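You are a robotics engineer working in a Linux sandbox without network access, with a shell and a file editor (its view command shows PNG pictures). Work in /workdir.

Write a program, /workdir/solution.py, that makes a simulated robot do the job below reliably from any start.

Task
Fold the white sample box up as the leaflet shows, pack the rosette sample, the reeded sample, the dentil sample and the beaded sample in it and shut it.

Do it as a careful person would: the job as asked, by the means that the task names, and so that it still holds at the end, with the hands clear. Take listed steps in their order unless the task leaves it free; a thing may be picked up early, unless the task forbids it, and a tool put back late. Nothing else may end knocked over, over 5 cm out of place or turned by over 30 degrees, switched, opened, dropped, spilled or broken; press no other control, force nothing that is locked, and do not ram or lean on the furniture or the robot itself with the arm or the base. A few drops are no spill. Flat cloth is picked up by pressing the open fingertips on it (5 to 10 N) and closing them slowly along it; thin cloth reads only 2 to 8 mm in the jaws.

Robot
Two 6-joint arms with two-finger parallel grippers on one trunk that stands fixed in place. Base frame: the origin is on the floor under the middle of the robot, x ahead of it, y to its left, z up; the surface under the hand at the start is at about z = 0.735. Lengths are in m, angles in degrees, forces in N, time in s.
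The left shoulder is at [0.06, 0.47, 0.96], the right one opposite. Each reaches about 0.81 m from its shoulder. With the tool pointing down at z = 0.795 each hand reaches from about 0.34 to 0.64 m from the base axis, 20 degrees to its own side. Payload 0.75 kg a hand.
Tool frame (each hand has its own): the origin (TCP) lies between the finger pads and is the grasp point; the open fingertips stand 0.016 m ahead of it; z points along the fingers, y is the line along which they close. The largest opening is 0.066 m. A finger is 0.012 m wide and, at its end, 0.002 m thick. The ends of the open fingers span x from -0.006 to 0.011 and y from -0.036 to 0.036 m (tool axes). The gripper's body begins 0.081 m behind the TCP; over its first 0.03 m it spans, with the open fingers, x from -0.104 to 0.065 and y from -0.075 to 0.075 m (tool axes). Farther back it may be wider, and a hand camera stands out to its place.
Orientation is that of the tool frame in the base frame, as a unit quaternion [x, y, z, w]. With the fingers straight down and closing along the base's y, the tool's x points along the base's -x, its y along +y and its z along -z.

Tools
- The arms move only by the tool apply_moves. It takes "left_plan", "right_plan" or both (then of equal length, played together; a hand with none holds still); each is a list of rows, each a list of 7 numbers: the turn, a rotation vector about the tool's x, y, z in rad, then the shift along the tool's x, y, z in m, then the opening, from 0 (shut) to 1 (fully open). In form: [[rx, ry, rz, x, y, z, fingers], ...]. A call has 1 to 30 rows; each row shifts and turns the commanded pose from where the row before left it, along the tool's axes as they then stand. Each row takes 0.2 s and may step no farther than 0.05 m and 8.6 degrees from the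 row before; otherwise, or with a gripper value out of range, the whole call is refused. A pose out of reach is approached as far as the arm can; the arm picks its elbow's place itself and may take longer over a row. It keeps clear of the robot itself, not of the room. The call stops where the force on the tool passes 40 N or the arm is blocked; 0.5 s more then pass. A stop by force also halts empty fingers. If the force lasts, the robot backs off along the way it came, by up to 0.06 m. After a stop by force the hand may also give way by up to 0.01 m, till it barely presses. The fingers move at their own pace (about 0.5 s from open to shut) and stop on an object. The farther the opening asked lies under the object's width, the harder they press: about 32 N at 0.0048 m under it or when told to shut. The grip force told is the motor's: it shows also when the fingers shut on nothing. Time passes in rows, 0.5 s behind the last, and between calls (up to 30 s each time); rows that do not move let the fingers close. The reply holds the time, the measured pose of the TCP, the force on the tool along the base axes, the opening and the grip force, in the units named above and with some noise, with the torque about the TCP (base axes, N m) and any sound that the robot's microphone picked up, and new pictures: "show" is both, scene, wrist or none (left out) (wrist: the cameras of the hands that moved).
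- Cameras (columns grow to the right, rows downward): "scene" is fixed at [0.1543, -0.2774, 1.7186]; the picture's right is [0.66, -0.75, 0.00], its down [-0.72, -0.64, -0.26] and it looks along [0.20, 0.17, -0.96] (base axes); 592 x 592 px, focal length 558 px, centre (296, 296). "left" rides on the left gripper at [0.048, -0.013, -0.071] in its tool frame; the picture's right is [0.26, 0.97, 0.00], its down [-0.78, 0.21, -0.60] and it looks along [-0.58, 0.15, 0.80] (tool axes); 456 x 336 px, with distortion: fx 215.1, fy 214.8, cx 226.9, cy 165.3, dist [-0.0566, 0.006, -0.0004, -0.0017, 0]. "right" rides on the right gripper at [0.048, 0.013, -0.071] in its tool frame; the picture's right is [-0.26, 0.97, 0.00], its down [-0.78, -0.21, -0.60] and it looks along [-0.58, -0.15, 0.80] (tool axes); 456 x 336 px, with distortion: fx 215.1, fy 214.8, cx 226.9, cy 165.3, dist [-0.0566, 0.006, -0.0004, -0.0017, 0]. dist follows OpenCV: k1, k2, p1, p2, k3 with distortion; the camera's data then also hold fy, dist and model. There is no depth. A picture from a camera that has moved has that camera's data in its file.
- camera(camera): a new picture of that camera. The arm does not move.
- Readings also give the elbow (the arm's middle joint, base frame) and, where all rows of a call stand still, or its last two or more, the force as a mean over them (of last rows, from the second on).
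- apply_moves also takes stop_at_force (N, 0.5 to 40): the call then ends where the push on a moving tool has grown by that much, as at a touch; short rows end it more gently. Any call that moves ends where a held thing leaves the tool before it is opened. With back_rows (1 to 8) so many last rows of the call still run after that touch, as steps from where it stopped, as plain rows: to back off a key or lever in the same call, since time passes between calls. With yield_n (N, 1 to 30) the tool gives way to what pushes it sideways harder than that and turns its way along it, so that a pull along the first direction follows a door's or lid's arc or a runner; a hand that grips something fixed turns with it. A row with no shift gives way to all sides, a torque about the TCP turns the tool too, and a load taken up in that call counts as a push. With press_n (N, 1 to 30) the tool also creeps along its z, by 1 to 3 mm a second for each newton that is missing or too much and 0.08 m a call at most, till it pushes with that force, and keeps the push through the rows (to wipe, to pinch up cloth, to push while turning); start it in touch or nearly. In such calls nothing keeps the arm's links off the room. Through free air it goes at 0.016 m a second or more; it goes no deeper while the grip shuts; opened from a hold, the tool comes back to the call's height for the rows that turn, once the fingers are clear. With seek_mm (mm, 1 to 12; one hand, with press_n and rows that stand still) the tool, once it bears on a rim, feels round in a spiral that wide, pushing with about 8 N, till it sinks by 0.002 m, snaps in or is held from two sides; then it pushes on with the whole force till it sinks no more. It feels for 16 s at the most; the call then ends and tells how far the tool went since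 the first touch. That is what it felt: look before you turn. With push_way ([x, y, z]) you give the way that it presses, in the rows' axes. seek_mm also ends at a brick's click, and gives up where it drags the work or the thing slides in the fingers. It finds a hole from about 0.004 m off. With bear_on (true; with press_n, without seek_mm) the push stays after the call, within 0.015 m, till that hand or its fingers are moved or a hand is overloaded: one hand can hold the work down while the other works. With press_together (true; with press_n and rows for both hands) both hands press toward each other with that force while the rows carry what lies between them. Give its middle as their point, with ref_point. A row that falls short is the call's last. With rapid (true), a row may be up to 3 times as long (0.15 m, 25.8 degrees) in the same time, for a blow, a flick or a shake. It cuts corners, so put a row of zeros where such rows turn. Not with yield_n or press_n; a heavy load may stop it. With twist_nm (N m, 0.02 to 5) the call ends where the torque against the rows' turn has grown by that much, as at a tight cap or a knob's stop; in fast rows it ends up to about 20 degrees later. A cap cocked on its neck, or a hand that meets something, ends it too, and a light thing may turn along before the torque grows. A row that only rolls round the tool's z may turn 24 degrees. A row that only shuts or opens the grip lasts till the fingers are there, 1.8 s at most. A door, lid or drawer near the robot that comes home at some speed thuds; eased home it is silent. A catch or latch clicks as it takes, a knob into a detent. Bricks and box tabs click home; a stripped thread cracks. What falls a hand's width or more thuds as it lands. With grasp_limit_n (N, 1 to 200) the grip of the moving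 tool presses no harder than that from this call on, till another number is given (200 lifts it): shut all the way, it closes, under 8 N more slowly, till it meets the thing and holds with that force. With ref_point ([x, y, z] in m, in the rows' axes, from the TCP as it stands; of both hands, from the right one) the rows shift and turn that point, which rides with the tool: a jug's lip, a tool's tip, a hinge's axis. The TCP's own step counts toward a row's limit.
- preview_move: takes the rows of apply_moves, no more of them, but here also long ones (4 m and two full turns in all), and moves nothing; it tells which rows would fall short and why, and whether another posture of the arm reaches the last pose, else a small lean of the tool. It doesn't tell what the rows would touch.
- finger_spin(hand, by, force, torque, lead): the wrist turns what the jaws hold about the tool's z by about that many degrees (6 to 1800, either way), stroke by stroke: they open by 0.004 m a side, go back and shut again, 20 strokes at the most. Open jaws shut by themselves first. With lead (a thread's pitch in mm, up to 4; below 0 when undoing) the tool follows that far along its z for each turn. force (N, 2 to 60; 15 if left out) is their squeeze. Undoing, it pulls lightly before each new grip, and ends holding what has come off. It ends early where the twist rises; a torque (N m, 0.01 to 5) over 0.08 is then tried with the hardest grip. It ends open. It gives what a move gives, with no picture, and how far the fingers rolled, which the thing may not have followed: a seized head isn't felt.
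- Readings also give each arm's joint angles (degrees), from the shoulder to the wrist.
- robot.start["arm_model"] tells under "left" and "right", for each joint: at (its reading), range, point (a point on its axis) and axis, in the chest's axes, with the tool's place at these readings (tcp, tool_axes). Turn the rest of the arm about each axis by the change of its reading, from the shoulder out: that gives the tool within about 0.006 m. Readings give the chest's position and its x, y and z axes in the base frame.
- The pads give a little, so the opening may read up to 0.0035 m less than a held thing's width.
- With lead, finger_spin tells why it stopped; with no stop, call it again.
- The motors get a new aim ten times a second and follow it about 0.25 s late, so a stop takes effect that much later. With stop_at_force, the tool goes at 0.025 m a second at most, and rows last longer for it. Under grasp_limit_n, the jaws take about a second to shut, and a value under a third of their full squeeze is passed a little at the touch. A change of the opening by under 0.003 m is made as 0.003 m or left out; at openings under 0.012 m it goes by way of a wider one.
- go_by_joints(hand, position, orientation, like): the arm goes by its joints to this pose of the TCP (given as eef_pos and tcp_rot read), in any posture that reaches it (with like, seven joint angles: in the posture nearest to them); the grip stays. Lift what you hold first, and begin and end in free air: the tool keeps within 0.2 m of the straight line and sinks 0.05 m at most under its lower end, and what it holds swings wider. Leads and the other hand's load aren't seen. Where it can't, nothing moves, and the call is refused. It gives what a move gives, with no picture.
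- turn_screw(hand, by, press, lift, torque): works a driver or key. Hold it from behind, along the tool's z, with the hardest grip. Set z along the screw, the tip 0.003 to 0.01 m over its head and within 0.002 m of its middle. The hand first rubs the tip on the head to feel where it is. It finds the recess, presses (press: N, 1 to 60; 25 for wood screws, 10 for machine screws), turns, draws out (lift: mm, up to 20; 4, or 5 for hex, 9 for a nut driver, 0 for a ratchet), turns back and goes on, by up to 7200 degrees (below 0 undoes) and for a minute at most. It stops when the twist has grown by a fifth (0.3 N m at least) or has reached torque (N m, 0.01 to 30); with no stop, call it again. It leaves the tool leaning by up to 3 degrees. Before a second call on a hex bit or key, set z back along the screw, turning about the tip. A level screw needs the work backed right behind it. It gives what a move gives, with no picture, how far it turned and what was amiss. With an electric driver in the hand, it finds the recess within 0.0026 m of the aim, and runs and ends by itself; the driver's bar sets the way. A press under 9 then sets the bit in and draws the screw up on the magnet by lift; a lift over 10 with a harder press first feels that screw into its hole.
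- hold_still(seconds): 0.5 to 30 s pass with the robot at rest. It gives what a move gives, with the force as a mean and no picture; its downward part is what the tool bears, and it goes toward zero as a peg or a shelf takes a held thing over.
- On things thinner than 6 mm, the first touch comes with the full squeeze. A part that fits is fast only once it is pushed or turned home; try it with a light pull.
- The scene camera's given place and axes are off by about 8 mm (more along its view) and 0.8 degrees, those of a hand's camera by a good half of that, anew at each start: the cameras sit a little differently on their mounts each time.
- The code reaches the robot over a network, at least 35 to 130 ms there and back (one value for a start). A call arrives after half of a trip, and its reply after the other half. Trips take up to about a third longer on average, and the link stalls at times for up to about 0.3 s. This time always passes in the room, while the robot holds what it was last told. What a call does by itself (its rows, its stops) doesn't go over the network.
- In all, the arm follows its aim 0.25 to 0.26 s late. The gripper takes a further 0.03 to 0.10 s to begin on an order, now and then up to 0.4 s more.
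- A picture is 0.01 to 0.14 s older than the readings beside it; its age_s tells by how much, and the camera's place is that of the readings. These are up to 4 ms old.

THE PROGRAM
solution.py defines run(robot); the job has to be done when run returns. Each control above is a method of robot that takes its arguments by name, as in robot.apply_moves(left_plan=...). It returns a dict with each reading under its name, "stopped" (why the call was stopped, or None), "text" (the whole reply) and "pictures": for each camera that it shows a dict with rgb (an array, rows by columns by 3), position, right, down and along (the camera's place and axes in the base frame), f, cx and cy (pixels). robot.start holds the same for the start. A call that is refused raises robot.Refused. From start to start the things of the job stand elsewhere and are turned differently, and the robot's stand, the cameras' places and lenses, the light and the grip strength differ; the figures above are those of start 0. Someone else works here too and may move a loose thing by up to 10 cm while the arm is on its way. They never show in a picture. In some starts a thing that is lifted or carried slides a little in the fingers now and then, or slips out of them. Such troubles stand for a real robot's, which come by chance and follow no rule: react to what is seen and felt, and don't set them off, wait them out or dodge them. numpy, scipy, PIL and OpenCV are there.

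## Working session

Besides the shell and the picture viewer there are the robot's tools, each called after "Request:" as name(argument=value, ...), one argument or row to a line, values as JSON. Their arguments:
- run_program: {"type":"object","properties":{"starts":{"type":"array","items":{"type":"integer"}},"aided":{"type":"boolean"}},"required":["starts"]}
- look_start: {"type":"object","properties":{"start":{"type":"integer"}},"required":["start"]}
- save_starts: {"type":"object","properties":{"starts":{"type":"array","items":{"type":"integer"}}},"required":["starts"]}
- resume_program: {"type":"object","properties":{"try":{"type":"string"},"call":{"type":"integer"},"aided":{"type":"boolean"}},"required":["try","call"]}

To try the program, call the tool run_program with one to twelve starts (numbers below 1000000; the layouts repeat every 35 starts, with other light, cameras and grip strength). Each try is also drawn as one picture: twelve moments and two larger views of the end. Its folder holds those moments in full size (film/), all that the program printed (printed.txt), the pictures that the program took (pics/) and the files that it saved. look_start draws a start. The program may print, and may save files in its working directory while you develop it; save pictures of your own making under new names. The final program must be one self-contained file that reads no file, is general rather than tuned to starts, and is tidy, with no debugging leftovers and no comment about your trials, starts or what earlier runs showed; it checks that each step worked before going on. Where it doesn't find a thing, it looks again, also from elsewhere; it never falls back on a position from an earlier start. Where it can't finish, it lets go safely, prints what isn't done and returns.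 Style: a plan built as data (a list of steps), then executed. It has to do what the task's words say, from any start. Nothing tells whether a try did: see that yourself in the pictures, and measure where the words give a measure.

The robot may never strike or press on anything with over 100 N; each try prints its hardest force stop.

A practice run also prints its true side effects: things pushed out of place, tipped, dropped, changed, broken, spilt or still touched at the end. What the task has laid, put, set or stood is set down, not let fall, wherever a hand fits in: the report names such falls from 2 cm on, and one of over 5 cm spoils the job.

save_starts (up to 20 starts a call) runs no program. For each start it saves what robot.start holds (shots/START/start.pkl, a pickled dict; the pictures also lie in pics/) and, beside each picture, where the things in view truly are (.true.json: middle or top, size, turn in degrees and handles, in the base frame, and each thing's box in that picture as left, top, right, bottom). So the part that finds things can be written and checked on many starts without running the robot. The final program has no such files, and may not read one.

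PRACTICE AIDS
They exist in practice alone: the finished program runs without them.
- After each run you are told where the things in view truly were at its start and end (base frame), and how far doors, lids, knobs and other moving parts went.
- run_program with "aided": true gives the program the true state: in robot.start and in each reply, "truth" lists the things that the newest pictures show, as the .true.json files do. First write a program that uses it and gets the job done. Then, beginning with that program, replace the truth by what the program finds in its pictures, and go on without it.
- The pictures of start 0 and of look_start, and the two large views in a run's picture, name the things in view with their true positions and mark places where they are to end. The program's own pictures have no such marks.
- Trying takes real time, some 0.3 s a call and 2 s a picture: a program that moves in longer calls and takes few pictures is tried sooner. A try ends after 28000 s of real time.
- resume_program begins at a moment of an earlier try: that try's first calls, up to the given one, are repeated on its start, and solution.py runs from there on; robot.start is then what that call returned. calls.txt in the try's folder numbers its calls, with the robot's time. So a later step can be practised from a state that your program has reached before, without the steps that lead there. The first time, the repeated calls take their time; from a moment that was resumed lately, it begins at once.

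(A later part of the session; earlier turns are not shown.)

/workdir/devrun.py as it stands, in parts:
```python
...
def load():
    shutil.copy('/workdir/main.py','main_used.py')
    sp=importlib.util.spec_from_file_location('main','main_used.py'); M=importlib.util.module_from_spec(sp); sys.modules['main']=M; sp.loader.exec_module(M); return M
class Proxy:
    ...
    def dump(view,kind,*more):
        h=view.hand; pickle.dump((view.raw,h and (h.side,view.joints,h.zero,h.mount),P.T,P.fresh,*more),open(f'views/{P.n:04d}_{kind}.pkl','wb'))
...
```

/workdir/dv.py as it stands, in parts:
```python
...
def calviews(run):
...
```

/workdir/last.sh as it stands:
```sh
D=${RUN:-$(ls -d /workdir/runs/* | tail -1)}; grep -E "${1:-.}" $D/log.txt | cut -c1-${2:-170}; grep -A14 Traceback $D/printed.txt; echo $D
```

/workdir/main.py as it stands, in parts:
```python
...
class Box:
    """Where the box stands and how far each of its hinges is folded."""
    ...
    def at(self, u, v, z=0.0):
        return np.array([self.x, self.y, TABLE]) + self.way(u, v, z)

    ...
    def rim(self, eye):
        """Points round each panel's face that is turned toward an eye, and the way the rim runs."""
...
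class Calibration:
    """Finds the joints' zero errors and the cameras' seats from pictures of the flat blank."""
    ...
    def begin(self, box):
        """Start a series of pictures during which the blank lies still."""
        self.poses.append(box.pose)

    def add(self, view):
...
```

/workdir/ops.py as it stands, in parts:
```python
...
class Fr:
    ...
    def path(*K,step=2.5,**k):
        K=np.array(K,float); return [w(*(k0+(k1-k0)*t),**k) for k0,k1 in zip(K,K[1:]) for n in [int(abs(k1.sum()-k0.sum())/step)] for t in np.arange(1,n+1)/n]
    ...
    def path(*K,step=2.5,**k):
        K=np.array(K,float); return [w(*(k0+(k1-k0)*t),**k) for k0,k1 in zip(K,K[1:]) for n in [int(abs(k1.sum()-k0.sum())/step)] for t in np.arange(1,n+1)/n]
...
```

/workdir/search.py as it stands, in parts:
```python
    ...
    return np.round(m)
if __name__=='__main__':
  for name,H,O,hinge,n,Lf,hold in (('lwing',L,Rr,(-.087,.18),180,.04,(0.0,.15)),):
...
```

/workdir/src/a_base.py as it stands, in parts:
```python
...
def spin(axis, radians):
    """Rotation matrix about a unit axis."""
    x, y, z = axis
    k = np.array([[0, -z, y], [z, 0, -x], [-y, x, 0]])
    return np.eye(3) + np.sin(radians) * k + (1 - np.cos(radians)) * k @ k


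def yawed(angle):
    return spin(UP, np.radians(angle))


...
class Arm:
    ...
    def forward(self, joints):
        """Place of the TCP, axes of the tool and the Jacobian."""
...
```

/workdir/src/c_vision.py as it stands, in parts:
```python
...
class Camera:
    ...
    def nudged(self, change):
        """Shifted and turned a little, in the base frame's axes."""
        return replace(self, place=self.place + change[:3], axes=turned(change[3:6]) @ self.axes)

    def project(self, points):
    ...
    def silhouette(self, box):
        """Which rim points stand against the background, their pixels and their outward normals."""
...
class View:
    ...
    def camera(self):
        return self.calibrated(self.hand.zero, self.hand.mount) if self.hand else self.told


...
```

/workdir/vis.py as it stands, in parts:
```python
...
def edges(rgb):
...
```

```bash
cd /workdir; cat cal3.py; for r in 036_start0 037_start3 037_start6 037_start8; do echo $r; grep -E "CAL|left \[|right \[" runs/$r/log.txt | cut -c1-200; grep -o "@=[^ ]*" runs/$r/log.txt | head -12 | tr '\n' ' '; echo; done
```

```text
import pickle,sys
from vis import *
from kin import *
np.set_printoptions(precision=2,suppress=True,linewidth=200)
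res=pickle.load(open('cal1.pkl','rb'))
def skew(a): return np.array([[0,-a[2],a[1]],[a[2],0,-a[0]],[-a[1],a[0],0]])
def grav(arm,q):
    p,Rm,A,P=arm.fk(q,True)
    ms=[(1,0.8,P[1]+(P[2]-P[1])*0.7),(2,0.35,P[2]+(P[3]-P[2])*.5),(3,0.4,P[4]-(P[4]-P[3])*.4),(4,0.12,P[5]),(5,0.6,p-Rm[:,2]*0.11-Rm[:,0]*0.025)]
    t=np.zeros(6)
    for j in range(6):
        for k,m,c in ms:
            if k>=j: t[j]+=A[j]@np.cross(c-P[j],[0,0,-9.81*m])
    return t
for run in ['004_start0','004_start12']:
  L=pickle.load(open(f'/workdir/runs/{run}/log.pkl','rb')); cen=np.array(L[0]['truth'][0]['centre'])
  for h in('left','right'):
   arm=Arm(L[0],h)
   for use in [('o',),('o','g'),('o','b'),('o','g','b'),('o','g','s')]:
    Js=[];Hs=[];xs=[]
    for (r,i,hh),f in res.items():
        if r!=run or hh!=h or f['n']<250: continue
        o=L[i]; c=o['pictures'][h]; q=qof(o,h); p,Rm,A,P=arm.fk(q,True); cp=np.array(c['position'])
        Jq=np.vstack([np.cross(A,cp-P).T,A.T])
        Z=np.zeros((3,3)); Jm=np.block([[Rm,Z],[Z,Rm]])
        Jb=np.array([[1,0,0,0,0,0],[0,1,0,0,0,0],[0,0,1,0,0,0],np.r_[np.cross([0,0,1],cp-cen),0,0,1]]).T
        dq=np.sign(q-qof(L[i-1],h)); g=grav(arm,q)
        F={'o':Jq,'g':Jq*g,'b':Jq*dq,'s':Jq*np.tanh(g/0.05)}
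        Js.append(np.hstack([Jm*([.004]*3+[.01]*3),Jb*[.001,.001,.0005,.006]]+[F[u]*{'o':.02,'g':.02,'b':.01,'s':.01}[u] for u in use]))
        Pr=np.diag([0.01**-2]*3+[0.06**-2]*3); H=f['H']-Pr+1e-3*Pr; x=np.linalg.solve(H,f['H']@f['x'])
        C=np.linalg.inv(H)+np.diag([.0003**2]*3+[.001**2]*3)
        Hs.append(np.linalg.inv(C)); xs.append(x)
    N=np.eye(Js[0].shape[1])+sum(J.T@H@J for J,H in zip(Js,Hs)); th=np.linalg.solve(N,sum(J.T@H@x for J,H,x in zip(Js,Hs,xs)))
    chi=[(x-J@th)@H@(x-J@th) for J,H,x in zip(Js,Hs,xs)]
    print(run[4:],h,use,'chi',np.round(np.mean(chi),1),np.round(np.median(chi),1),'mount',th[:3]*4,np.degrees(th[3:6]*.01),*[np.degrees(th[10+6*k:16+6*k]*{'o':.02,'g':.02,'b':.01,'s':.01}[u]) for k,u in enumerate(use)])
036_start0
  CAL [13.  8.  7.  5.  2.  6.  9.  3.  8.  5.  2.  5.  4.  2.] [292.4  18.8 -59.2]
   left [0.37, 0.2, -0.24, 0.27, -0.92, 0.61] [-5.9 -1.4  2.7] [-0.2 -0.1 -0. ] sag [-0.23, 0.02, 0.08, 0.81, 0.04, -0.57]
   right [-0.31, -0.04, 0.15, -1.02, 1.28, 0.99] [ 2.6 -0.9 -1.8] [0.2 0.2 0.1] sag [-0.02, 0.64, 0.08, -0.47, -0.03, -0.06]
  CAL [14.  6.  5.  7.  4.  6. 10.  4. 13.  7.  6.  4. 10.  2.  8.  4.  9.  7.  4.  9.  7.  6.  5.  9.  7.  9.  9. 15. 11.] [317.7 -11.8 -83.3]
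   left [0.36, 0.19, -0.28, 0.28, -0.93, 0.64] [-5.8 -1.9  3.1] [-0.2 -0.1 -0. ] sag [-0.18, 0.27, -0.23, 0.49, 0.5, -0.14]
   right [-0.36, -0.08, 0.32, -0.99, 1.17, 0.84] [ 2.3 -1.9 -2.2] [0.1 0.1 0.1] sag [-0.08, 0.62, 0.18, -0.28, 0.02, -0.21]
@=0.292,0.020,-59 @=0.320,-0.024,-59 @=0.320,-0.025,-59 @=0.320,-0.011,-81 @=0.319,-0.009,-82 @=0.317,-0.009,-83 @=0.317,-0.008,-83 @=0.318,-0.012,-83 @=0.318,-0.013,-83 
037_start3
  CAL [10.  5. 16.  3.  5.  8.  4.  5.  3.  8.  8. 10.] [456.9  91.5 -21. ]
   left [0.57, -0.36, -0.1, 0.0, -2.03, -1.52] [-2.4  2.7  6.7] [-0.4  0.5  0.1] sag [-0.01, 1.03, 0.39, 0.13, -0.22, -0.0]
   right [-0.91, 0.45, -0.78, 0.41, 0.99, -0.23] [  2.7   6.4 -10.8] [-0.1  0.1 -0.1] sag [0.06, 1.51, 0.3, 0.08, 0.07, -0.22]
  CAL [ 8. 14. 16.  7. 15. 16.  4.  5.  2. 11. 12. 12. 17. 12.  5. 14.  2.  5.  9.  7.] [320.9 -12.  -89.7]
   left [0.5, -0.26, 0.09, 0.05, -2.13, -1.52] [-1.8  3.   4.1] [-0.4  0.4  0.1] sag [-0.17, 1.27, 0.35, 0.04, -0.23, -0.28]
   right [-0.78, 0.35, -0.59, 0.45, 0.86, -0.21] [  2.7   5.9 -10.8] [-0.2  0.1 -0.1] sag [0.22, 1.31, 0.11, -0.31, 0.3, 0.54]
@=0.451,0.098,-20 @=0.452,0.096,-20 @=0.374,-0.045,-20 @=0.367,-0.048,-20 @=0.368,-0.050,-20 @=0.345,-0.044,-69 @=0.345,-0.044,-70 @=0.344,-0.044,-70 @=0.319,-0.011,-88 @=0.318,-0.009,-89 @=0.316,-0.009,-89 @=0.316,-0.007,-89 
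037_start6
  CAL [ 8.  3. 18. 10.  6. 17. 10. 22. 18. 21. 14.] [283.9 163.  -77.5]
   left [0.2, 0.26, -0.17, -0.7, 1.51, -0.26] [-4.7  6.6  0.6] [ 0.2  0.1 -0. ] sag [0.05, 0.89, 0.64, 0.02, -0.29, 0.16]
   right [-0.82, -0.03, -0.55, 2.9, 2.02, 0.44] [ 3.1 -2.  -4.4] [-0.2 -0.1  0.1] sag [0.1, 1.36, 0.48, -0.33, 0.09, 0.04]
  CAL [10.  4. 16.  8.  8. 20. 15. 28. 58. 21. 20.  5. 11.  8. 18. 21.  5. 22. 17. 24. 24. 31. 34.] [320.1  -4.3 -86. ]
   left [0.05, 0.16, -0.13, -0.7, 1.52, -0.19] [-4.3  6.5  1.5] [ 0.2  0.  -0.1] sag [-0.01, 1.03, 0.77, -0.09, -0.24, -0.08]
   right [-0.94, -0.21, -0.33, 3.02, 1.91, -0.04] [ 2.2 -3.2 -1.5] [-0.3 -0.   0. ] sag [0.04, 0.97, 0.48, -0.2, -0.01, -0.06]
@=0.287,0.162,-77 @=0.288,0.161,-77 @=0.326,-0.005,-79 @=0.325,-0.006,-79 @=0.324,-0.005,-86 @=0.323,-0.005,-86 @=0.323,-0.006,-86 @=0.323,-0.003,-86 @=0.319,0.012,-86 @=0.324,0.004,-85 @=0.323,0.004,-85 @=0.323,0.006,-85 
037_start8
  CAL [ 2. 11. 12. 11. 20. 40.] [415. 265. -42.]
   left [-0.56, -0.27, 0.22, -4.41, -0.66, 5.16] [ 4.1 -1.2 -3.3] [ 0.1 -0.5 -0.4] sag [-0.11, 0.82, 0.56, 0.2, -0.08, -0.26]
   right [-0.0, -0.0, -0.0, 0.0, 0.0, -0.0] [-0.  0. -0.] [ 0.  0. -0.] sag [0.0, 0.0, 0.0, 0.0, 0.0, 0.0]
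  CAL [ 5. 17.  8.  9. 28. 38.  7. 41. 32. 27. 23.  8.] [415. 265. -42.]
   left [0.36, -0.27, 0.25, -4.41, -0.71, 5.37] [ 4.1 -2.5 -3.2] [-0.  -0.4 -0.4] sag [0.04, 0.93, 0.65, 0.0, -0.36, 0.06]
   right [-0.0, 0.0, -0.0, 0.0, -0.0, -0.0] [-0. -0. -0.] [0. 0. 0.] sag [0.0, 0.0, 0.0, 0.0, 0.0, 0.0]
  CAL [ 6. 20.  6. 10. 30. 40.  6. 42. 35. 23. 20.  7. 10. 42. 31. 24. 22.  8.] [415. 265. -42.]
   left [0.81, -0.28, 0.24, -4.41, -0.7, 5.43] [ 4.  -2.9 -3.2] [-0.1 -0.4 -0.4] sag [0.04, 1.04, 0.69, 0.04, -0.27, -0.02]
   right [0.0, -0.0, -0.0, -0.0, -0.0, -0.0] [ 0.  0. -0.] [-0.  0. -0.] sag [0.0, 0.0, 0.0, 0.0, 0.0, 0.0]
@=0.413,0.265,-42 
```

```bash
cd /workdir; cat > t4.py <<'EOF'
from dv import *
from scipy.optimize import least_squares
from dataclasses import replace
import os
def collect(run,poses):
    f=f'/tmp/col_{os.path.basename(run)}.pkl'
    if os.path.exists(f): return pickle.load(open(f,'rb'))
    rig,S=calviews(run); cal=M.Calibration([rig.left,rig.right]); out=[]
    for s,p in zip(S,poses):
        cal.begin(M.Box(*p))
        for v in s:
            if cal.add(v): cal.solve()
    for v,fit,w,ser in cal.shots:
        ch,px,nn=fit.camera.silhouette(fit.box); d,j=M.cKDTree(np.hstack([v.edges,v.normals*5])).query(np.hstack([px,nn*5])); k=d<2
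        P=fit.box.rim(fit.camera.place)[0][ch[k]]; P=(P-fit.box.at(0,0))@M.yawed(fit.box.yaw)
        out.append(dict(side=v.hand.side,arm=v.hand.arm,q=v.joints,told=v.told,P=P,T=v.edges[j[k]],N=nn[k],ser=ser,drift=v.d['drift']))
    pickle.dump(out,open(f,'wb')); return out
def frames(arm,joints):
    turn, shift, axes, points = np.eye(3), np.zeros(3), [], []
    for axis, point, angle in zip(arm.axes, arm.points, joints - arm.rest):
        axes.append(turn @ axis); points.append(turn @ point + shift)
        own = M.spin(axis, angle); shift, turn = shift + turn @ (point - own @ point), turn @ own
    return turn @ arm.tcp + shift, turn@arm.tool, np.array(axes), np.array(points)
def grav(arm,q):
    p,Rm,A,P=frames(arm,q)
    ms=[(1,0.8,P[1]+(P[2]-P[1])*0.7),(2,0.35,P[2]+(P[3]-P[2])*.5),(3,0.4,P[4]-(P[4]-P[3])*.4),(4,0.12,P[5]),(5,0.6,p-Rm[:,2]*0.11-Rm[:,0]*0.025)]
    t=np.zeros(6)
    for j in range(6):
        for k,m,c in ms:
            if k>=j: t[j]+=A[j]@np.cross(c-P[j],[0,0,-9.81*m])
    return t
FAM={'o':[.03]*6,'m':[.004]*3+[.008]*3,'g':[.003,.003,.003,.02,.02,.05],'b':[.005]*6,'s':[.005]*6,'f':[.01],'c':[2,2],'k':[.02],'e':[.3],'h':[.003]*3+[.005]*2,'q':[.01]*6,'t':[.002]*9}
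def solve(V,use,poses,fix=False):
    n=sum(len(FAM[u]) for u in use); sc=np.concatenate([FAM[u] for u in use])
    for v in V:
        v['g']=grav(v['arm'],v['q']); v['fr']=frames(v['arm'],v['q'])
    def un(x):
        D={u:np.zeros(len(FAM[u])) for u in FAM}; i=0
        for u in use: D[u]=(x*sc)[i:i+len(FAM[u])]; i+=len(FAM[u])
        return D
    def cam(v,D,extra=np.zeros(6)):
        dq=D['o']+D['g']*v['g']+D['b']*v['drift']+D['s']*np.tanh(v['g']/.03)+D['q']*(v['q']-[0,.5,1,0,1.4,0])
        read,ra,A,P=v['fr']; true,ta,_=v['arm'].forward(v['q']+dq); turn=ta@ra.T
        if 't' in use:
            L=[P[2]-P[1],P[4]-P[2],read-P[4]]; true=true+sum(D['t'][3*i]*l/np.linalg.norm(l) for i,l in enumerate(L))
        t=v['told']; c=replace(t,place=true+turn@(t.place-read),axes=turn@t.axes,focal=t.focal*(1+D['f'][0]),centre=t.centre+D['c'],dist=(t.dist[0]+D['k'][0],*t.dist[1:]))
        c=c.nudged(np.append(ta@D['m'][:3],ta@D['m'][3:]))
        r=np.r_[D['h'][3:],0]; c=c.nudged(np.append(D['h'][:3]+np.cross(r,c.place-P[0]),r))
        return c.nudged(extra)
    def res(x):
        Ds=[un(x[:n]),un(x[n:2*n])]; ps=x[2*n:].reshape(-1,3)*[.001,.001,.1]+poses; R=[x[:2*n]]
        for v in V:
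            D=Ds[v['side']=='right']; b=M.Box(*ps[v['ser']]); W=b.at(0,0)+v['P']@M.yawed(b.yaw).T
            R.append((((cam(v,D).project(W)-v['T'])*v['N']).sum(1)+D['e'][0])/.35/3)
        if fix: R.append(x[2*n:]*2)
        return np.concatenate(R)
    r=least_squares(res,np.zeros(2*n+3*len(poses)),loss='soft_l1',f_scale=1,x_scale='jac',max_nfev=12)
    C=np.linalg.inv(r.jac.T@r.jac); m=r.fun[2*n:]*.35*3
    return un(r.x[:n]),un(r.x[n:2*n]),r.x[2*n:].reshape(-1,3),np.sqrt(np.diag(C))[2*n:].reshape(-1,3),r.cost*2,m.std()
RUNS={'runs/036_start0':[(.292,.020,-59),(.318,-.0125,-83)],'runs/037_start3':[(.4515,.097,-20),(.316,-.007,-89)],'runs/037_start6':[(.2875,.1615,-77),(.323,-.003,-86)]}
def one(a):
    run,use=a; p=np.array(RUNS[run],float); V=collect(run,p); L,R,dp,sd,c,s=solve(V,use,p)
    txt=f"{run[-6:]} {use:8} cost {c:.0f} rms {s:.3f} boxerr {dp[:,:2].round(1).tolist()} sd {sd[-1,:2].round(1)}"
    for u in use[2:]: txt+=f"\n      {u} "+' '.join(str((np.degrees(D[u]) if u in 'gbsq' else D[u]*(1e3 if u in 'fht' else 1)).round(2).tolist()) for D in(L,R))
    return txt
if __name__=='__main__':
    from multiprocessing import Pool
    with Pool(3) as p: p.starmap(collect,[(r,np.array(q)) for r,q in RUNS.items()])
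    with Pool(os.cpu_count()) as p:
        for t in p.map(one,[(r,u) for r in RUNS for u in sys.argv[1].split(',')]): print(t)
EOF
nproc; export OMP_NUM_THREADS=1; time python3 t4.py om,omg,omb,oms,omfck,ome,omh,omq,omt
```

```text
2multiprocessing.pool.RemoteTraceback: 
"""
Traceback (most recent call last):
  File "/workdir/t4.py", line 8, in collect
    rig,S=calviews(run); cal=M.Calibration([rig.left,rig.right]); out=[]
          ~~~~~~~~^^^^^
  File "/workdir/dv.py", line 47, in calviews
    for f,(n,fr,hs) in zip(files,[x for x in jlog(run) if x[1][-1]=='picture']):
                                             ~~~~^^^^^
  File "/workdir/dv.py", line 39, in jlog
    f=open(run+'/joints.pkl','rb'); L=[]
FileNotFoundError: [Errno 2] No such file or directory: 'runs/036_start0/joints.pkl'
"""

The above exception was the direct cause of the following exception:

Traceback (most recent call last):
  File "/workdir/t4.py", line 68, in <module>
    with Pool(3) as p: p.starmap(collect,[(r,np.array(q)) for r,q in RUNS.items()])
                       ~~~~~~~~~^^^^^^^^^^^^^^^^^^^^^^^^^^^^^^^^^^^^^^^^^^^^^^^^^^^
FileNotFoundError: [Errno 2] No such file or directory: 'runs/036_start0/joints.pkl'

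real	0m30.289s
user	0m56.290s
sys	0m0.698s
```

```bash
cd /workdir; sed -i "s/'runs\/036_start0':\[[^]]*\],/'runs\/037_start8':[(.413,.265,-42)]*3,/" t4.py; export OMP_NUM_THREADS=1; time python3 t4.py om,omg,omb,oms,omfck,ome,omh,omq,omt
```

```text
multiprocessing.pool.RemoteTraceback: 
"""
Traceback (most recent call last):
  File "/workdir/t4.py", line 62, in one
    run,use=a; p=np.array(RUNS[run],float); V=collect(run,p); L,R,dp,sd,c,s=solve(V,use,p)
                                                                            ~~~~~^^^^^^^^^
  File "/workdir/t4.py", line 58, in solve
    C=np.linalg.inv(r.jac.T@r.jac); m=r.fun[2*n:]*.35*3
numpy.linalg.LinAlgError: Singular matrix
"""

The above exception was the direct cause of the following exception:

Traceback (most recent call last):
  File "/workdir/t4.py", line 70, in <module>
    for t in p.map(one,[(r,u) for r in RUNS for u in sys.argv[1].split(',')]): print(t)
             ~~~~~^^^^^^^^^^^^^^^^^^^^^^^^^^^^^^^^^^^^^^^^^^^^^^^^^^^^^^^^^^^
numpy.linalg.LinAlgError: Singular matrix

real	1m12.569s
user	1m54.628s
sys	0m0.534s
```

```bash
cd /workdir; sed -i "s/C=np.linalg.inv(r.jac.T@r.jac)/C=np.linalg.pinv(r.jac.T@r.jac)/; s/\[(.413,.265,-42)\]\*3/[(.413,.265,-42)]/; s/b=M.Box(\*ps\[v\['ser'\]\])/b=M.Box(*ps[min(v['ser'],len(ps)-1)])/" t4.py; export OMP_NUM_THREADS=1; time python3 t4.py om,omg,omb,oms,omfck,ome,omh,omq,omt
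```

```text
start8 om       cost 3617 rms 0.965 boxerr [[6.2, 5.3]] sd [ 7.4 13.4]
start8 omg      cost 3685 rms 1.004 boxerr [[3.6, 7.4]] sd [ 7.3 13.2]
      g [0.0, 0.08, -0.07, 1.77, 1.34, -0.04] [-0.0, 0.0, 0.0, 0.0, -0.0, 0.0]
start8 omb      cost 3879 rms 1.078 boxerr [[5.8, 2.9]] sd [ 7.7 13.6]
      b [0.07, -0.11, -0.07, 0.09, 0.02, -0.01] [0.0, 0.0, 0.0, 0.0, 0.0, -0.0]
start8 oms      cost 3666 rms 0.996 boxerr [[5.0, 5.8]] sd [ 7.6 13.7]
      s [-0.0, 0.17, -0.23, 0.33, 0.11, -0.28] [-0.0, -0.0, -0.0, 0.0, -0.0, 0.0]
start8 omfck    cost 3417 rms 0.948 boxerr [[6.3, 5.1]] sd [ 7.4 13.3]
      f [-12.38] [-0.0]
      c [0.47, -0.35] [-0.0, -0.0]
      k [0.02] [-0.0]
start8 ome      cost 3567 rms 1.006 boxerr [[6.1, 5.1]] sd [ 7.4 13.4]
      e [-0.7] [0.0]
start8 omh      cost 4091 rms 1.063 boxerr [[3.6, 3.4]] sd [ 8.9 13.3]
      h [-3.61, -3.41, -0.58, -2.13, 6.78] [-0.0, 0.0, -0.0, -0.0, 0.0]
start8 omq      cost 3361 rms 0.951 boxerr [[1.4, 6.9]] sd [ 7.1 12.7]
      q [0.12, 0.21, -0.01, -0.99, -0.09, 0.05] [0.0, 0.0, -0.0, 0.0, -0.0, 0.0]
start8 omt      cost 3298 rms 0.913 boxerr [[4.6, 5.8]] sd [ 7.4 13.2]
      t [-1.83, 0.0, 0.0, 0.24, -0.0, -0.0, -3.4, 0.0, -0.0] [-0.0, -0.0, 0.0, 0.0, -0.0, -0.0, -0.0, -0.0, 0.0]
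start3 om       cost 1006 rms 0.466 boxerr [[4.5, -4.5], [5.0, -5.1]] sd [0.2 0.2]
start3 omg      cost 815 rms 0.415 boxerr [[3.0, -2.6], [4.3, -3.3]] sd [0.3 0.3]
      g [0.0, 0.06, -0.22, 0.6, 0.25, 1.22] [0.0, 0.02, -0.1, -0.1, 0.23, 0.89]
start3 omb      cost 898 rms 0.437 boxerr [[4.2, -4.4], [5.1, -5.2]] sd [0.3 0.2]
      b [0.04, -0.04, -0.02, 0.04, 0.03, 0.09] [0.02, 0.02, 0.01, 0.02, -0.0, -0.12]
start3 oms      cost 867 rms 0.430 boxerr [[4.1, -4.2], [5.3, -4.9]] sd [0.2 0.2]
      s [-0.0, -0.01, -0.0, 0.14, -0.04, -0.02] [-0.0, 0.01, -0.01, -0.01, 0.07, 0.09]
start3 omfck    cost 925 rms 0.445 boxerr [[4.2, -4.7], [4.8, -5.2]] sd [0.2 0.2]
      f [8.98] [0.35]
      c [1.14, -0.65] [0.25, -0.54]
      k [0.0] [0.0]
start3 ome      cost 956 rms 0.454 boxerr [[4.3, -4.9], [4.7, -5.3]] sd [0.2 0.2]
      e [0.01] [-0.33]
start3 omh      cost 934 rms 0.450 boxerr [[1.8, -0.5], [3.2, -2.3]] sd [2.9 3. ]
      h [-2.83, 2.45, 0.19, 2.74, 8.1] [1.25, -0.95, 0.95, 2.93, -2.25]
start3 omq      cost 830 rms 0.421 boxerr [[3.6, -3.2], [4.6, -3.7]] sd [0.3 0.3]
      q [-0.11, -0.09, -0.28, -0.24, -0.23, 0.03] [0.15, 0.27, 0.22, 0.1, 0.16, -0.01]
start3 omt      cost 1032 rms 0.484 boxerr [[2.8, -3.5], [3.8, -3.7]] sd [0.3 0.3]
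      t [-2.47, 0.0, -0.0, -0.83, -0.0, -0.0, 0.15, 0.0, 0.0] [-0.07, -0.0, 0.0, 1.04, -0.0, 0.0, -1.3, -0.0, 0.0]
start6 om       cost 2251 rms 0.751 boxerr [[-2.9, 1.8], [-2.6, -1.2]] sd [0.2 0.1]
start6 omg      cost 1959 rms 0.706 boxerr [[-2.8, 2.3], [-1.7, -0.1]] sd [0.2 0.2]
      g [-0.0, 0.01, 0.02, 0.4, -0.04, 0.01] [0.0, -0.01, -0.05, 0.13, 1.08, 0.52]
start6 omb      cost 2483 rms 0.835 boxerr [[-3.0, 2.2], [-2.3, -0.5]] sd [0.2 0.2]
      b [-0.01, -0.0, 0.01, -0.01, 0.05, -0.1] [0.04, -0.07, -0.1, 0.14, -0.0, -0.13]
start6 oms      cost 1940 rms 0.691 boxerr [[-1.2, 3.4], [-0.1, 0.3]] sd [0.2 0.2]
      s [-0.0, 0.0, -0.01, 0.02, -0.01, 0.07] [-0.0, 0.02, 0.05, -0.08, 0.01, 0.13]
start6 omfck    cost 2006 rms 0.701 boxerr [[-2.4, 2.2], [-2.0, -0.9]] sd [0.2 0.2]
      f [3.86] [-1.41]
      c [-0.13, 0.02] [-0.38, -0.65]
      k [0.0] [0.01]
start6 ome      cost 2101 rms 0.722 boxerr [[-2.9, 1.7], [-2.7, -1.3]] sd [0.2 0.1]
      e [-0.2] [-0.23]
start6 omh      cost 1818 rms 0.665 boxerr [[-2.4, 1.8], [-2.3, -1.2]] sd [5.1 3.8]
      h [-0.12, 0.02, 0.56, 1.09, 1.28] [6.33, -3.75, 2.18, 7.77, 11.11]
start6 omq      cost 2321 rms 0.762 boxerr [[-3.1, 1.9], [-2.4, -0.2]] sd [0.3 0.3]
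      q [-0.08, -0.2, -0.19, -0.18, -0.03, -0.06] [-0.37, -0.62, -0.47, 0.03, -0.32, 0.03]
start6 omt      cost 1839 rms 0.645 boxerr [[-1.4, 3.5], [-0.3, 0.7]] sd [0.3 0.3]
      t [-0.9, -0.0, 0.0, 0.45, -0.0, 0.0, 0.3, -0.0, -0.0] [-0.71, -0.0, -0.0, 2.36, 0.0, -0.0, 17.05, -0.0, 0.0]
real	1m6.925s
user	2m1.350s
sys	0m0.654s
```

```bash
cd /workdir; RUN=runs/037_start3 sh last.sh 'SEE|==|grip|press' 190 | sed -n 1,140p
```

```text
== 0 find the blank and calibrate the arms call 0 t0 real0
== 1 draw the tray aside call 42 t96 real122
50 drag>press>travel:317 R e[-2.1  0.1  0.8] F[3 1 4] op0.0/24 | 
51 move_tray>drag>press:330 R e[-2.1  0.1  0. ] F[0 0 4] op0.0/24 | 
52 drag>press>settle:298 R e[-0.8 -0.3 -1.7] F[-13  -6   3] op0.0/24 | 
53 move_tray>drag>press:332 R e[ 1.4  0.  -0.3] F[-11  -5  17] op0.0/24 | ree=0.507,-0.198,0.748,119 den=0.469,-0.315,0.748,110
== 2 lay the blank between the arms call 58 t120 real154
  SEE 62 n332 a0.99 0.456,0.092,-20.9  err[ 5.2 -6.3 -0.9] BAD
64 drag>press>travel:317 L e[-1.7 -0.3 -1.4] F[-12   8   4] op0.0/26 | 
65 slide>drag>press:330 L e[-1.4 -2.1 -0.7] F[-8  6  5] op0.0/26 | 
66 drag>press>settle:298 L e[ 1.2  0.9 -1.1] F[13 -8 -6] op0.0/26 | 
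67 slide>drag>press:332 L e[ 3.4 -0.2  3.9] F[-1  0 22] op0.0/26 | @=0.452,0.096,-20
  SEE 73 n311 a0.95 0.371,-0.054,-20.2  err[ 3.7 -5.9 -0.2] BAD
75 slide>press>travel:317 L e[-1.1 -0.2 -0.7] F[-7 10  4] op0.0/26 | 
76 stage>slide>press:330 L e[-0.9 -0.2 -2.3] F[-8 10  6] op0.0/26 | 
77 slide>press>settle:298 L e[ 1.   0.6 -2.6] F[  7 -10  -8] op0.0/25 | 
78 slide>press>settle:298 L e[-0.6  0.6 -1.4] F[  8 -11 -10] op0.0/25 | 
79 stage>slide>press:332 L e[ 0.5 -1.9  2.7] F[-8 10 17] op0.0/26 | @=0.368,-0.050,-20
80 slide>press>travel:317 R e[-0.7  2.1 -3.8] F[ -8 -10   3] op0.0/25 | 
81 stage>slide>press:330 R e[-1.4  1.5 -2.3] F[-9 -9  4] op0.0/25 | 
82 slide>press>settle:298 R e[-0.1 -1.3 -4. ] F[12 12 -7] op0.0/25 | 
83 slide>press>settle:298 R e[-0.5 -0.8 -0.7] F[11 11 -7] op0.0/24 | 
84 stage>slide>press:332 R e[ 0.1  0.6 -0.1] F[-2 -4 14] op0.0/25 | 
  SEE 92 n318 a0.95 0.348,-0.050,-70.3  err[ 4.  -6.4 -0.3] BAD
94 slide>press>travel:317 L e[-1.9  0.3 -1.1] F[-9 11  4] op0.0/26 | 
95 stage>slide>press:330 L e[-1.6 -1.4 -0.3] F[-9 11  5] op0.0/26 | 
96 slide>press>settle:298 L e[ 0.8 -1.3 -0.6] F[ 11 -12  -6] op0.0/25 | 
97 stage>slide>press:332 L e[ 1.7 -1.8  3.5] F[-4  4 18] op0.0/26 | 
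98 slide>press>travel:317 R e[ 0.4 -0.4 -2. ] F[-8 -8  4] op0.0/26 | 
99 stage>slide>press:330 R e[1.9 0.5 1.2] F[-3 -2  5] op0.0/26 | 
100 slide>press>settle:298 R e[-2.2 -1.3 -1.1] F[-9 -8  5] op0.0/25 | 
101 slide>press>settle:298 R e[-1.6 -0.1 -1.9] F[-8 -8  4] op0.0/26 | 
102 slide>press>settle:298 R e[-0.5 -0.7 -2.3] F[11  9 -6] op0.0/26 | 
103 stage>slide>press:332 R e[-0.4  0.4  0.1] F[-4 -6 19] op0.0/25 | 
  SEE 111 n284 a0.97 0.320,-0.016,-89.7  err[ 4.4 -6.7 -0.7] BAD
== 3 start the left side call 154 t319 real417
  SEE 157 n298 a0.97 0.320,-0.014,-89.5  err[ 4.3 -4.8 -0.5]
  SEE 160 n302 a0.90 0.321,-0.013,-89.6 left side=-5 err[ 5.  -4.3 -0.6 -5.2] BAD
  SEE 174 n286 a0.86 0.320,-0.013,-89.2 left side=18 err[ 5.4 -4.4 -0.2 -0.1] BAD
== 4 start the right side call 174 t356 real467
  SEE 178 n258 a0.91 0.321,-0.011,-89.3  err[ 5.6 -2.3 -0.3] BAD
  SEE 181 n260 a0.85 0.321,-0.011,-89.2 right side=-4 err[ 5.6 -2.5 -0.2 -3.9] BAD
  SEE 195 n257 a0.84 0.319,-0.008,-89.0 right side=17 err[ 5.4 -2.4 -0.  -0.1] BAD
== 5 fold up the left side call 195 t394 real511
  SEE 199 n253 a0.93 0.319,-0.008,-89.0  err[ 5.3 -2.2 -0. ] BAD
200 stage>press>travel:317 R e[ 0.3 -1.1  0.2] F[ -6 -10   5] op16.0/0 | 
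201 fold_side>stage>press:330 R e[0.4 1.  0.8] F[ -6 -10   5] op0.0/0 | 
202 fold_side>stage>press:332 R e[ 1.6  2.8 -0.1] F[ 4  5 18] op0.0/0 | 
  SEE 205 n252 a0.83 0.320,-0.011,-88.8 left side=16 err[ 5.6 -4.6  0.2 -1.9] BAD
  SEE 219 n315 a0.83 0.320,-0.014,-88.3 left side=82 err[ 6.3 -7.9  0.7 -1.9] BAD
== 6 fold up the right side call 219 t446 real576
  SEE 225 n305 a0.96 0.319,-0.018,-87.9  err[ 6.  -8.7  1.1] BAD
226 stage>press>travel:317 L e[-2.5  1.8 -2.2] F[-8 14  4] op10.4/0 | 
227 fold_side>stage>press:330 L e[-2.5  0.8 -1.7] F[-8 13  4] op0.0/19 | 
228 stage>press>settle:298 L e[ 1.1 -2.5 -0.8] F[ 1 -1 -6] op0.0/19 | 
229 stage>press>settle:298 L e[ 2.5  0.9 -1.9] F[  8 -14 -10] op0.0/19 | 
230 stage>press>settle:298 L e[-0.5  1.8 -2. ] F[  7 -11  -9] op0.0/19 | 
231 fold_side>stage>press:332 L e[1.1 0.7 0.3] F[-3  8 18] op0.0/19 | 
  SEE 234 n250 a0.87 0.319,-0.011,-89.0 right side=16 err[ 5.7 -2.4 -0.  -1.3] BAD
  SEE 246 n303 a0.85 0.319,-0.010,-89.4 right side=87 err[ 5.7 -1.3 -0.4  2.4] BAD
== 7 fold in the right front ear call 246 t505 real655
  SEE 252 n305 a0.97 0.318,-0.017,-88.1  err[ 5.1 -8.1  0.9] BAD
254 carry>grip>travel:317 L e[2.3 0.9 3.5] F[ 2 -3  6] op30.0/0 | 
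255 stage>carry>grip:989 L e[ 2.6 -0.6  2.7] F[ 4 -5  4] op30.0/0 | 
256 carry>grip>settle:298 L e[-1.4  1.2 -3. ] F[-9 14  2] op30.0/0 | 
257 carry>grip>settle:298 L e[-0.9  1.7 -3.1] F[ 3 -4 -6] op30.0/0 | 
258 carry>grip>settle:298 L e[ 0.7  0.3 -1.6] F[ 10 -15  -6] op30.0/0 | 
259 stage>carry>grip:991 L e[ 1.4  0.6 -1.1] F[  8 -13   0] op2.2/11 | ls=90 rfe=-10 @=0.313,-0.006,-89
  SEE 269 n217 a0.92 0.349,-0.007,-0.0  err[ 3.5 -2.2 -0. ]
270 stage>press>travel:317 L e[-0.4  0.5  1.5] F[-8  8  4] op32.2/0 | 
271 fold_ear>stage>press:330 L e[-0.4 -2.   0.4] F[-9  8  4] op8.1/0 | 
272 stage>press>settle:298 L e[ 1.7 -0.9 -0. ] F[ 2 -1  4] op0.0/0 | 
273 fold_ear>stage>press:332 L e[ 2.  -0.5  1.3] F[-7  7 20] op0.0/0 | @=0.345,-0.006,0
  SEE 276 n261 a0.91 0.349,-0.011,-0.3  err[ 3.8 -4.8 -0.3]
277 roll_panel>grip>travel:317 R e[-1.6 -0.8 -1.5] F[4 3 5] op38.9/0 | 
278 fold_ear>roll_panel>grip:989 R e[-1.6 -0.5 -1.9] F[4 4 3] op38.9/0 | 
279 roll_panel>grip>settle:298 R e[-0.9 -2.3 -5.9] F[13 12 -5] op38.9/0 | 
280 roll_panel>grip>settle:298 R e[-0.2 -1.  -1.9] F[-1 -1 -7] op38.9/0 | 
281 roll_panel>grip>settle:298 R e[ 0.4 -0.2 -0.1] F[-1 -1 -8] op38.9/0 | 
282 fold_ear>roll_panel>grip:991 R e[1.4 1.4 3.1] F[ 0 -1 -1] op2.5/8 | rfe=-8 rs=89
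== 8 fold in the left front ear call 287 t595 real774
  SEE 290 n288 a0.92 0.349,-0.011,-0.2  err[ 3.2 -5.4 -0.2] BAD
291 roll_panel>grip>travel:317 R e[1.6 2.4 1.9] F[0 2 6] op38.9/0 | 
292 fold_ear>roll_panel>grip:989 R e[0.4 0.4 1.6] F[2 2 4] op38.9/0 | 
293 roll_panel>grip>settle:298 R e[-0.9 -0.5 -1. ] F[ -4 -11   2] op38.9/0 | 
294 fold_ear>roll_panel>grip:991 R e[ 1.2  0.6 -1.2] F[-3 -7  1] op2.5/9 | lfe=-8 ls=88 bw=-2 l=2 @=0.345,-0.007,0
== 9 fold in the right back ear call 299 t634 real830
  SEE 305 n252 a0.93 0.347,-0.010,-0.7  err[ 4.3 -4.6 -0.7]
306 stage>press>travel:317 R e[-0.3  0.5 -1.1] F[-4 -6  5] op23.8/0 | 
307 fold_ear>stage>press:330 R e[1.6 1.2 1.3] F[-1 -2  5] op0.0/0 | 
308 stage>press>settle:298 R e[-0.7 -1.8 -2. ] F[-10  -5   3] op0.0/0 | 
309 stage>press>settle:298 R e[ 0.2  0.  -0.3] F[-1  0 -8] op0.0/0 | 
310 fold_ear>stage>press:332 R e[1.7 1.7 0.1] F[-9 -7 20] op0.0/0 | fw=0 @=0.344,-0.004,0
  SEE 313 n195 a0.91 0.348,-0.007,-0.5  err[ 3.7 -2.8 -0.5]
314 roll_panel>grip>travel:317 L e[ 0.  -0.8 -0.3] F[ 4 -4  4] op40.9/0 | 
315 fold_ear>roll_panel>grip:989 L e[ 0.4 -1.1  0. ] F[ 4 -3  4] op40.9/0 | 
316 fold_ear>roll_panel>grip:991 L e[-1.  -0.4 -2.5] F[ 5 -5  3] op28.8/0 | 
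317 fold_ear>roll_panel>grip:993 | rs=90 rbe=-8 @=0.343,-0.004,0
== 10 fold in the left back ear call 322 t690 real908
  SEE 325 n188 a0.94 0.346,-0.006,-0.3  err[ 3.4 -2.3 -0.3]
326 roll_panel>grip>travel:317 L e[1.  0.1 2. ] F[ 2 -4  5] op39.8/0 | 
327 fold_ear>roll_panel>grip:989 L e[ 0.9 -0.5  0.6] F[ 3 -3  5] op39.8/0 | 
328 fold_ear>roll_panel>grip:991 L e[-0.7  0.7 -2.4] F[ 2 -2  4] op21.8/0 | 
329 fold_ear>roll_panel>grip:993 | fw=-2 ls=89 iw=1 lbe=-8 bw=1 @=0.343,-0.003,0,t1
== 11 start the front wall call 334 t727 real968
  SEE 339 n242 a0.94 0.346,-0.010,-0.4  err[ 4.  -5.5 -0.4] BAD
  SEE 342 n271 a0.99 0.345,-0.010,-0.3 inner wall=-1 err[ 3.2 -4.7 -0.3 -1. ]
  SEE 357 n264 a0.99 0.345,-0.014,-0.4 inner wall=14 err[ 4.1 -5.  -0.4 -0.9]
== 12 roll the front wall up and over call 357 t768 real1025
  SEE 361 n212 a0.88 0.345,-0.012,-0.4  err[ 3.6 -2.9 -0.4]
362 stage>press>travel:317 L e[-2.7  1.1  0.7] F[-6 12  5] op0.0/0 | 
363 roll_front>stage>press:330 L e[-1.2 -1.1 -1.6] F[-6 10  7] op0.0/0 | 
364 stage>press>settle:298 L e[ 0.8 -0.9 -1.9] F[  8 -13  -8] op0.0/0 | 
365 stage>press>settle:298 L e[-0.1  0.7 -1.5] F[  7 -11 -10] op0.0/0 | 
366 roll_front>stage>press:332 L e[ 2.2 -0.6  1. ] F[-4  6 22] op0.0/0 | @=0.341,-0.010,0
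  SEE 369 n212 a0.98 0.345,-0.014,-0.3  err[ 3.4 -4.4 -0.3]
  SEE 393 n132 a0.49 0.344,-0.011,-0.1  err[ 3.2 -2.9 -0.1] BAD
394 stage>press>travel:317 L e[0.  0.3 1. ] F[-8 12  6] op0.0/0 | 
395 roll_front>stage>press:330 L e[ 1.2 -0.9  0.5] F[-8 12  6] op0.0/0 | 
396 roll_front>stage>press:332 L e[ 1.6 -1.5  0.8] F[-6 11 24] op0.0/0 | @=0.341,-0.009,0 left hand out of reach, approached as far as the arm can: row 6 (row 6: the arm would meet the robot
  SEE 399 n83 a0.41 0.357,-0.022,0.4  err[ 16.1 -13.1   0.4] BAD
  SEE 420 n160 a0.68 0.346,-0.010,0.8  err[ 3.1 -3.  -0.2]
421 stage>press>travel:317 L e[ 0.7 -1.8 10.3] F[-7 12  4] op0.0/0 | 
422 roll_front>stage>press:330 L e[ 0.4 -4.3 10.4] F[-7 11  6] op0.0/0 | 
423 stage>press>settle:298 L e[ 3.5 -1.4  2.5] F[-5  7  6] op0.0/0 | 
424 stage>press>settle:298 L e[ 1.9 -0.  -0.1] F[-5  9  4] op0.0/0 | 
425 roll_front>stage>press:332 L e[ 1.1 -0.6  0.6] F[ 1  1 25] op0.0/0 | @=0.344,-0.007,1
  SEE 428 n81 a0.63 0.347,-0.018,0.4  err[  3.  -10.7  -0.6] BAD
runs/037_start3
```

```bash
cd /workdir; cat > t5.py <<'EOF'
from t4 import *
# per view: free camera fit (with edge bias, focal) -> 6-dof measurement + information; then linear models
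def viewfit(v,box,cam0):
    W=box.at(0,0)+v['P']@M.yawed(box.yaw).T
    def res(x):
        c=replace(cam0,focal=cam0.focal*(1+x[7])).nudged(x[:6]); return ((c.project(W)-v['T'])*v['N']).sum(1)+x[6]
    x=np.zeros(8)
    for it in range(8):
        r=res(x); J=np.column_stack([(res(x+d)-r)/1e-5 for d in np.eye(8)*1e-5]); w=1/(1+(r/(.6 if it>2 else 10))**2)
        H=J.T*w@J; dx=np.zeros(8); dx[:6]=-np.linalg.solve(H[:6,:6],(J.T*w@r)[:6]); x+=dx
    r=res(x); return x,J,w,r
def skew(a): return np.array([[0,-a[2],a[1]],[a[2],0,-a[0]],[-a[1],a[0],0]])
def prep(run):
    p=np.array(RUNS[run],float); V=collect(run,p); 
    L,R,dp,*_=solve(V,'om',p) if 0 else ({'o':np.zeros(6)},)*2+(0,)
    return V,p
SC={'o':[.03]*6,'m':[.005]*3+[.008]*3,'g':[.002,.002,.003,.015,.015,.03],'b':[.002]*6,'s':[.002]*6,'f':[.005],'e':[.3],'h':[.003]*3+[.004]*2,'t':[.002]*3,'q':[.005]*6,'a':[.003]*15}
def lin(V,p,use,jn=.0008,shared='',verbose=False):
    sc=np.concatenate([SC[u] for u in use]); n=len(sc); N=2*n+3*len(p); th=np.zeros(N)
    idx={}; i=0
    for u in use: idx[u]=slice(i,i+len(SC[u])); i+=len(SC[u])
    for it in range(4):
        A=np.diag([1.]*2*n+[1e-4]*3*len(p)); B=-A@th; rec=[]
        for v in V:
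            k=int(v['side']=='right'); t=th[k*n:(k+1)*n]*sc; ser=min(v['ser'],len(p)-1); bp=p[ser]+th[2*n+3*ser:][:3]*[.001,.001,.1]; box=M.Box(*bp)
            arm=v['arm']; read,ra,_,_=frames(arm,v['q']); true,ta,Ax,P=frames(arm,v['q']+t[idx['o']]); turn=ta@ra.T; c=v['told']
            cam=replace(c,place=true+turn@(c.place-read),axes=turn@c.axes)
            if 'fit' not in v or it<3: v['fit']=viewfit(v,box,cam); v['c0']=(cam,box)
            x,J,w,r=viewfit(v,box,cam)
            Jq=np.vstack([np.cross(Ax,cam.place-P).T,Ax.T]); Z=np.zeros((3,3)); g=grav(arm,v['q']); rig=lambda a,o:np.r_[np.cross(a,cam.place-o),a]
            Ls=[P[2]-P[1],P[4]-P[2],read-P[4]]
            pad=lambda m:np.vstack([m,np.zeros((2,m.shape[1]))])
            def axes_err():
                cols=[]
                for j in range(1,6):
                    a=np.cross(Ax[j-1],Ax[j]); 
                    if np.linalg.norm(a)<.1: a=Ls[0]/np.linalg.norm(Ls[0]); cols+= [rig(a,P[j]),rig(np.cross(a,Ax[j]),P[j]),np.zeros(6)]
                    else: cols+=[rig(a,P[j]),np.r_[a*.3,0,0,0],np.r_[Ax[j]*.3,0,0,0]]
                return np.array(cols).T
            F={'o':lambda:pad(Jq),'m':lambda:pad(np.block([[ta,Z],[Z,ta]])),'g':lambda:pad(Jq*g),'b':lambda:pad(Jq*v['drift']),'s':lambda:pad(Jq*np.tanh(g/.03)),'f':lambda:np.eye(8)[:,7:],'e':lambda:np.eye(8)[:,6:7],
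               'h':lambda:pad(np.column_stack([*np.eye(6)[:3],rig(np.eye(3)[0],P[0]),rig(np.eye(3)[1],P[0])])),'t':lambda:pad(np.array([np.r_[l/np.linalg.norm(l),0,0,0] for l in Ls]).T),'q':lambda:pad(Jq*(v['q']-[0,.5,1,0,1.4,0])),'a':lambda:pad(axes_err())}
            G=np.zeros((8,N)); G[:,k*n:(k+1)*n]=np.hstack([F[u]() for u in use])*sc
            G[:6,2*n+3*ser:2*n+3*ser+3]=-np.column_stack([np.eye(6)[0]*.001,np.eye(6)[1]*.001,rig(M.UP,box.at(0,0))*np.radians(.1)])
            t2=th.copy(); t2[k*n:(k+1)*n][idx['o']]=0; t2[2*n:]=0
            H=J.T*w@J/.35**2/6; H+=np.diag([1.]*6+[1,100]); y=x-np.linalg.solve(H,J.T*w@r/.35**2/6)-G@t2
            C=np.linalg.inv(H); C[:6,:6]+=Jq@Jq.T*jn**2+np.diag([.0002]*3+[.0003]*3)**2; C[6,6]+=.1**2; Wt=np.linalg.inv(C)
            A+=G.T@Wt@G; B+=G.T@Wt@y; rec.append((G,Wt,y,np.linalg.slogdet(C)[1]))
        d=np.linalg.solve(A,B); th+=d
    chi=np.array([(y-G@d)@W@(y-G@d) for G,W,y,_ in rec]); ev=chi.sum()+th[:2*n]@th[:2*n]+np.linalg.slogdet(A)[1]+sum(r[3] for r in rec)
    sd=np.sqrt(np.diag(np.linalg.inv(A)))
    txt=f"{use:8} ev {ev:.0f} chi {chi.mean():.1f} box {th[2*n:].reshape(-1,3)[:,:2].round(1).tolist()} sd {sd[-3:-1].round(1)} mount "+' '.join(str((th[k*n:][:n]*sc*1e3)[idx['m']][:3].round(1)) for k in(0,1))
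    if verbose:
      for u in use[2:]: txt+=f"\n      {u} "+' '.join(str(((th[k*n:][:n]*sc)[idx[u]]*(57.3 if u in 'gbsq' else 1 if u=='e' else 1e3)).round(2).tolist()) for k in(0,1))
    return txt
def one(a):
    V,p=prep(a[0]); return a[0][-1]+' '+lin(V,p,a[1],float(sys.argv[2]),verbose=len(sys.argv)>3)
if __name__=='__main__':
    from multiprocessing import Pool
    with Pool(2) as p:
        for t in p.map(one,[(r,u) for r in RUNS for u in sys.argv[1].split(',')]): print(t)
EOF
export OMP_NUM_THREADS=1; time python3 t5.py om,ome,omef,omeg,omeb,omes,omeh,omeq,omet,omea 0.0005
```

```text
8 om       ev -659 chi 54.0 box [[8.5, 11.5]] sd [ 5.7 10.6] mount [ 4.  -2.9 -3. ] [0. 0. 0.]
8 ome      ev -737 chi 49.4 box [[8.5, 11.5]] sd [ 5.7 10.6] mount [ 3.2 -2.9 -2.5] [0. 0. 0.]
8 omef     ev -797 chi 45.7 box [[8.3, 11.6]] sd [ 5.7 10.6] mount [ 4.5 -3.  -4.5] [0. 0. 0.]
8 omeg     ev -1048 chi 30.8 box [[4.9, 13.5]] sd [ 5.6 10.5] mount [ 3.  -2.1 -3.6] [0. 0. 0.]
8 omeb     ev -788 chi 45.2 box [[8.1, 11.6]] sd [ 5.7 10.6] mount [ 3.3 -2.6 -3.1] [0. 0. 0.]
8 omes     ev -850 chi 42.5 box [[7.7, 12.2]] sd [ 5.7 10.6] mount [ 3.  -2.7 -2.7] [0. 0. 0.]
8 omeh     ev -1062 chi 30.0 box [[7.8, 12.2]] sd [ 6.4 11. ] mount [ 3.8 -2.7 -1.5] [0. 0. 0.]
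8 omeq     ev -1083 chi 28.1 box [[5.0, 13.1]] sd [ 5.6 10.5] mount [ 3.5 -2.1 -3.8] [0. 0. 0.]
8 omet     ev -765 chi 47.2 box [[6.3, 12.1]] sd [ 5.7 10.6] mount [ 3.5 -2.6 -2.8] [0. 0. 0.]
8 omea     ev -960 chi 33.9 box [[10.6, 15.3]] sd [ 5.6 10.7] mount [ 3.4 -3.3 -1.5] [0. 0. 0.]
3 om       ev -1172 chi 26.9 box [[4.3, -4.4], [5.2, -5.0]] sd [0.4 0.3] mount [-1.9  3.1  4.7] [  2.8   5.9 -11. ]
3 ome      ev -1185 chi 25.9 box [[4.2, -4.4], [5.1, -5.1]] sd [0.4 0.3] mount [-2.   3.1  4.9] [  2.5   5.8 -10.7]
3 omef     ev -1285 chi 20.1 box [[4.3, -4.4], [5.1, -5.1]] sd [0.4 0.3] mount [-0.3  2.6  1.5] [  2.9   6.  -11.3]
3 omeg     ev -1308 chi 18.0 box [[1.9, -2.5], [3.6, -3.3]] sd [0.4 0.4] mount [-2.2  3.1  5.7] [  2.1   6.  -10.5]
3 omeb     ev -1188 chi 23.7 box [[3.9, -4.3], [5.0, -5.2]] sd [0.4 0.3] mount [-2.1  3.1  5.2] [  2.6   5.8 -10.8]
3 omes     ev -1279 chi 20.1 box [[2.8, -4.0], [4.4, -4.4]] sd [0.4 0.4] mount [-2.2  3.2  5.7] [  2.2   6.  -10.4]
3 omeh     ev -1310 chi 18.3 box [[2.4, -3.6], [3.3, -4.6]] sd [2.2 2.4] mount [-1.8  3.2  4.4] [  2.3   6.  -11. ]
3 omeq     ev -1269 chi 19.4 box [[2.4, -2.5], [3.8, -3.3]] sd [0.5 0.4] mount [-1.7  3.3  6.2] [  2.4   5.9 -10.7]
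3 omet     ev -1236 chi 22.6 box [[2.6, -3.2], [3.8, -3.3]] sd [0.5 0.6] mount [-1.7  3.   2.3] [ 2.4  6.  -9.4]
3 omea     ev -1227 chi 20.8 box [[3.0, -3.7], [3.7, -4.5]] sd [0.5 0.6] mount [-2.4  2.9  4.2] [  2.3   5.8 -10. ]
6 om       ev -983 chi 43.3 box [[-3.1, 2.0], [-3.6, -1.6]] sd [0.3 0.2] mount [-4.3  7.3  2.2] [ 1.9 -3.2 -1.1]
6 ome      ev -1081 chi 38.6 box [[-3.4, 2.0], [-4.0, -1.5]] sd [0.3 0.2] mount [-4.7  7.2  3. ] [ 1.3 -3.2 -0.7]
6 omef     ev -1120 chi 36.5 box [[-3.2, 2.2], [-3.7, -1.4]] sd [0.3 0.2] mount [-4.3  7.1  2.4] [ 2.4 -2.8 -2.3]
6 omeg     ev -1134 chi 34.7 box [[-3.8, 2.1], [-4.1, -1.2]] sd [0.3 0.3] mount [-4.8  7.1  3. ] [ 0.9 -3.4  0.4]
6 omeb     ev -1147 chi 33.6 box [[-3.9, 1.9], [-4.3, -1.8]] sd [0.3 0.3] mount [-4.8  6.9  2.9] [ 1.3 -3.2 -0.7]
6 omes     ev -1089 chi 37.4 box [[-3.7, 2.0], [-4.3, -1.6]] sd [0.3 0.2] mount [-4.9  7.1  3.2] [ 1.1 -3.2 -0.2]
6 omeh     ev -1498 chi 18.9 box [[-4.0, 2.2], [-4.5, -1.0]] sd [2.1 2.4] mount [-4.5  6.8  2.4] [ 1.  -3.3 -1.5]
6 omeq     ev -1168 chi 32.7 box [[-4.1, 2.9], [-4.3, -0.6]] sd [0.4 0.3] mount [-4.7  7.1  3.6] [ 1.3 -3.1  0.5]
6 omet     ev -1167 chi 33.8 box [[-4.5, 2.9], [-4.7, 0.0]] sd [0.4 0.5] mount [-4.5  7.2 -0.1] [ 1.  -3.1 -5.9]
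6 omea     ev -1423 chi 19.6 box [[-3.7, 2.8], [-3.1, -0.7]] sd [0.5 0.4] mount [-4.3  7.1  4. ] [ 0.6 -3.3  0. ]
real	0m23.234s
user	0m43.224s
sys	0m0.211s
```

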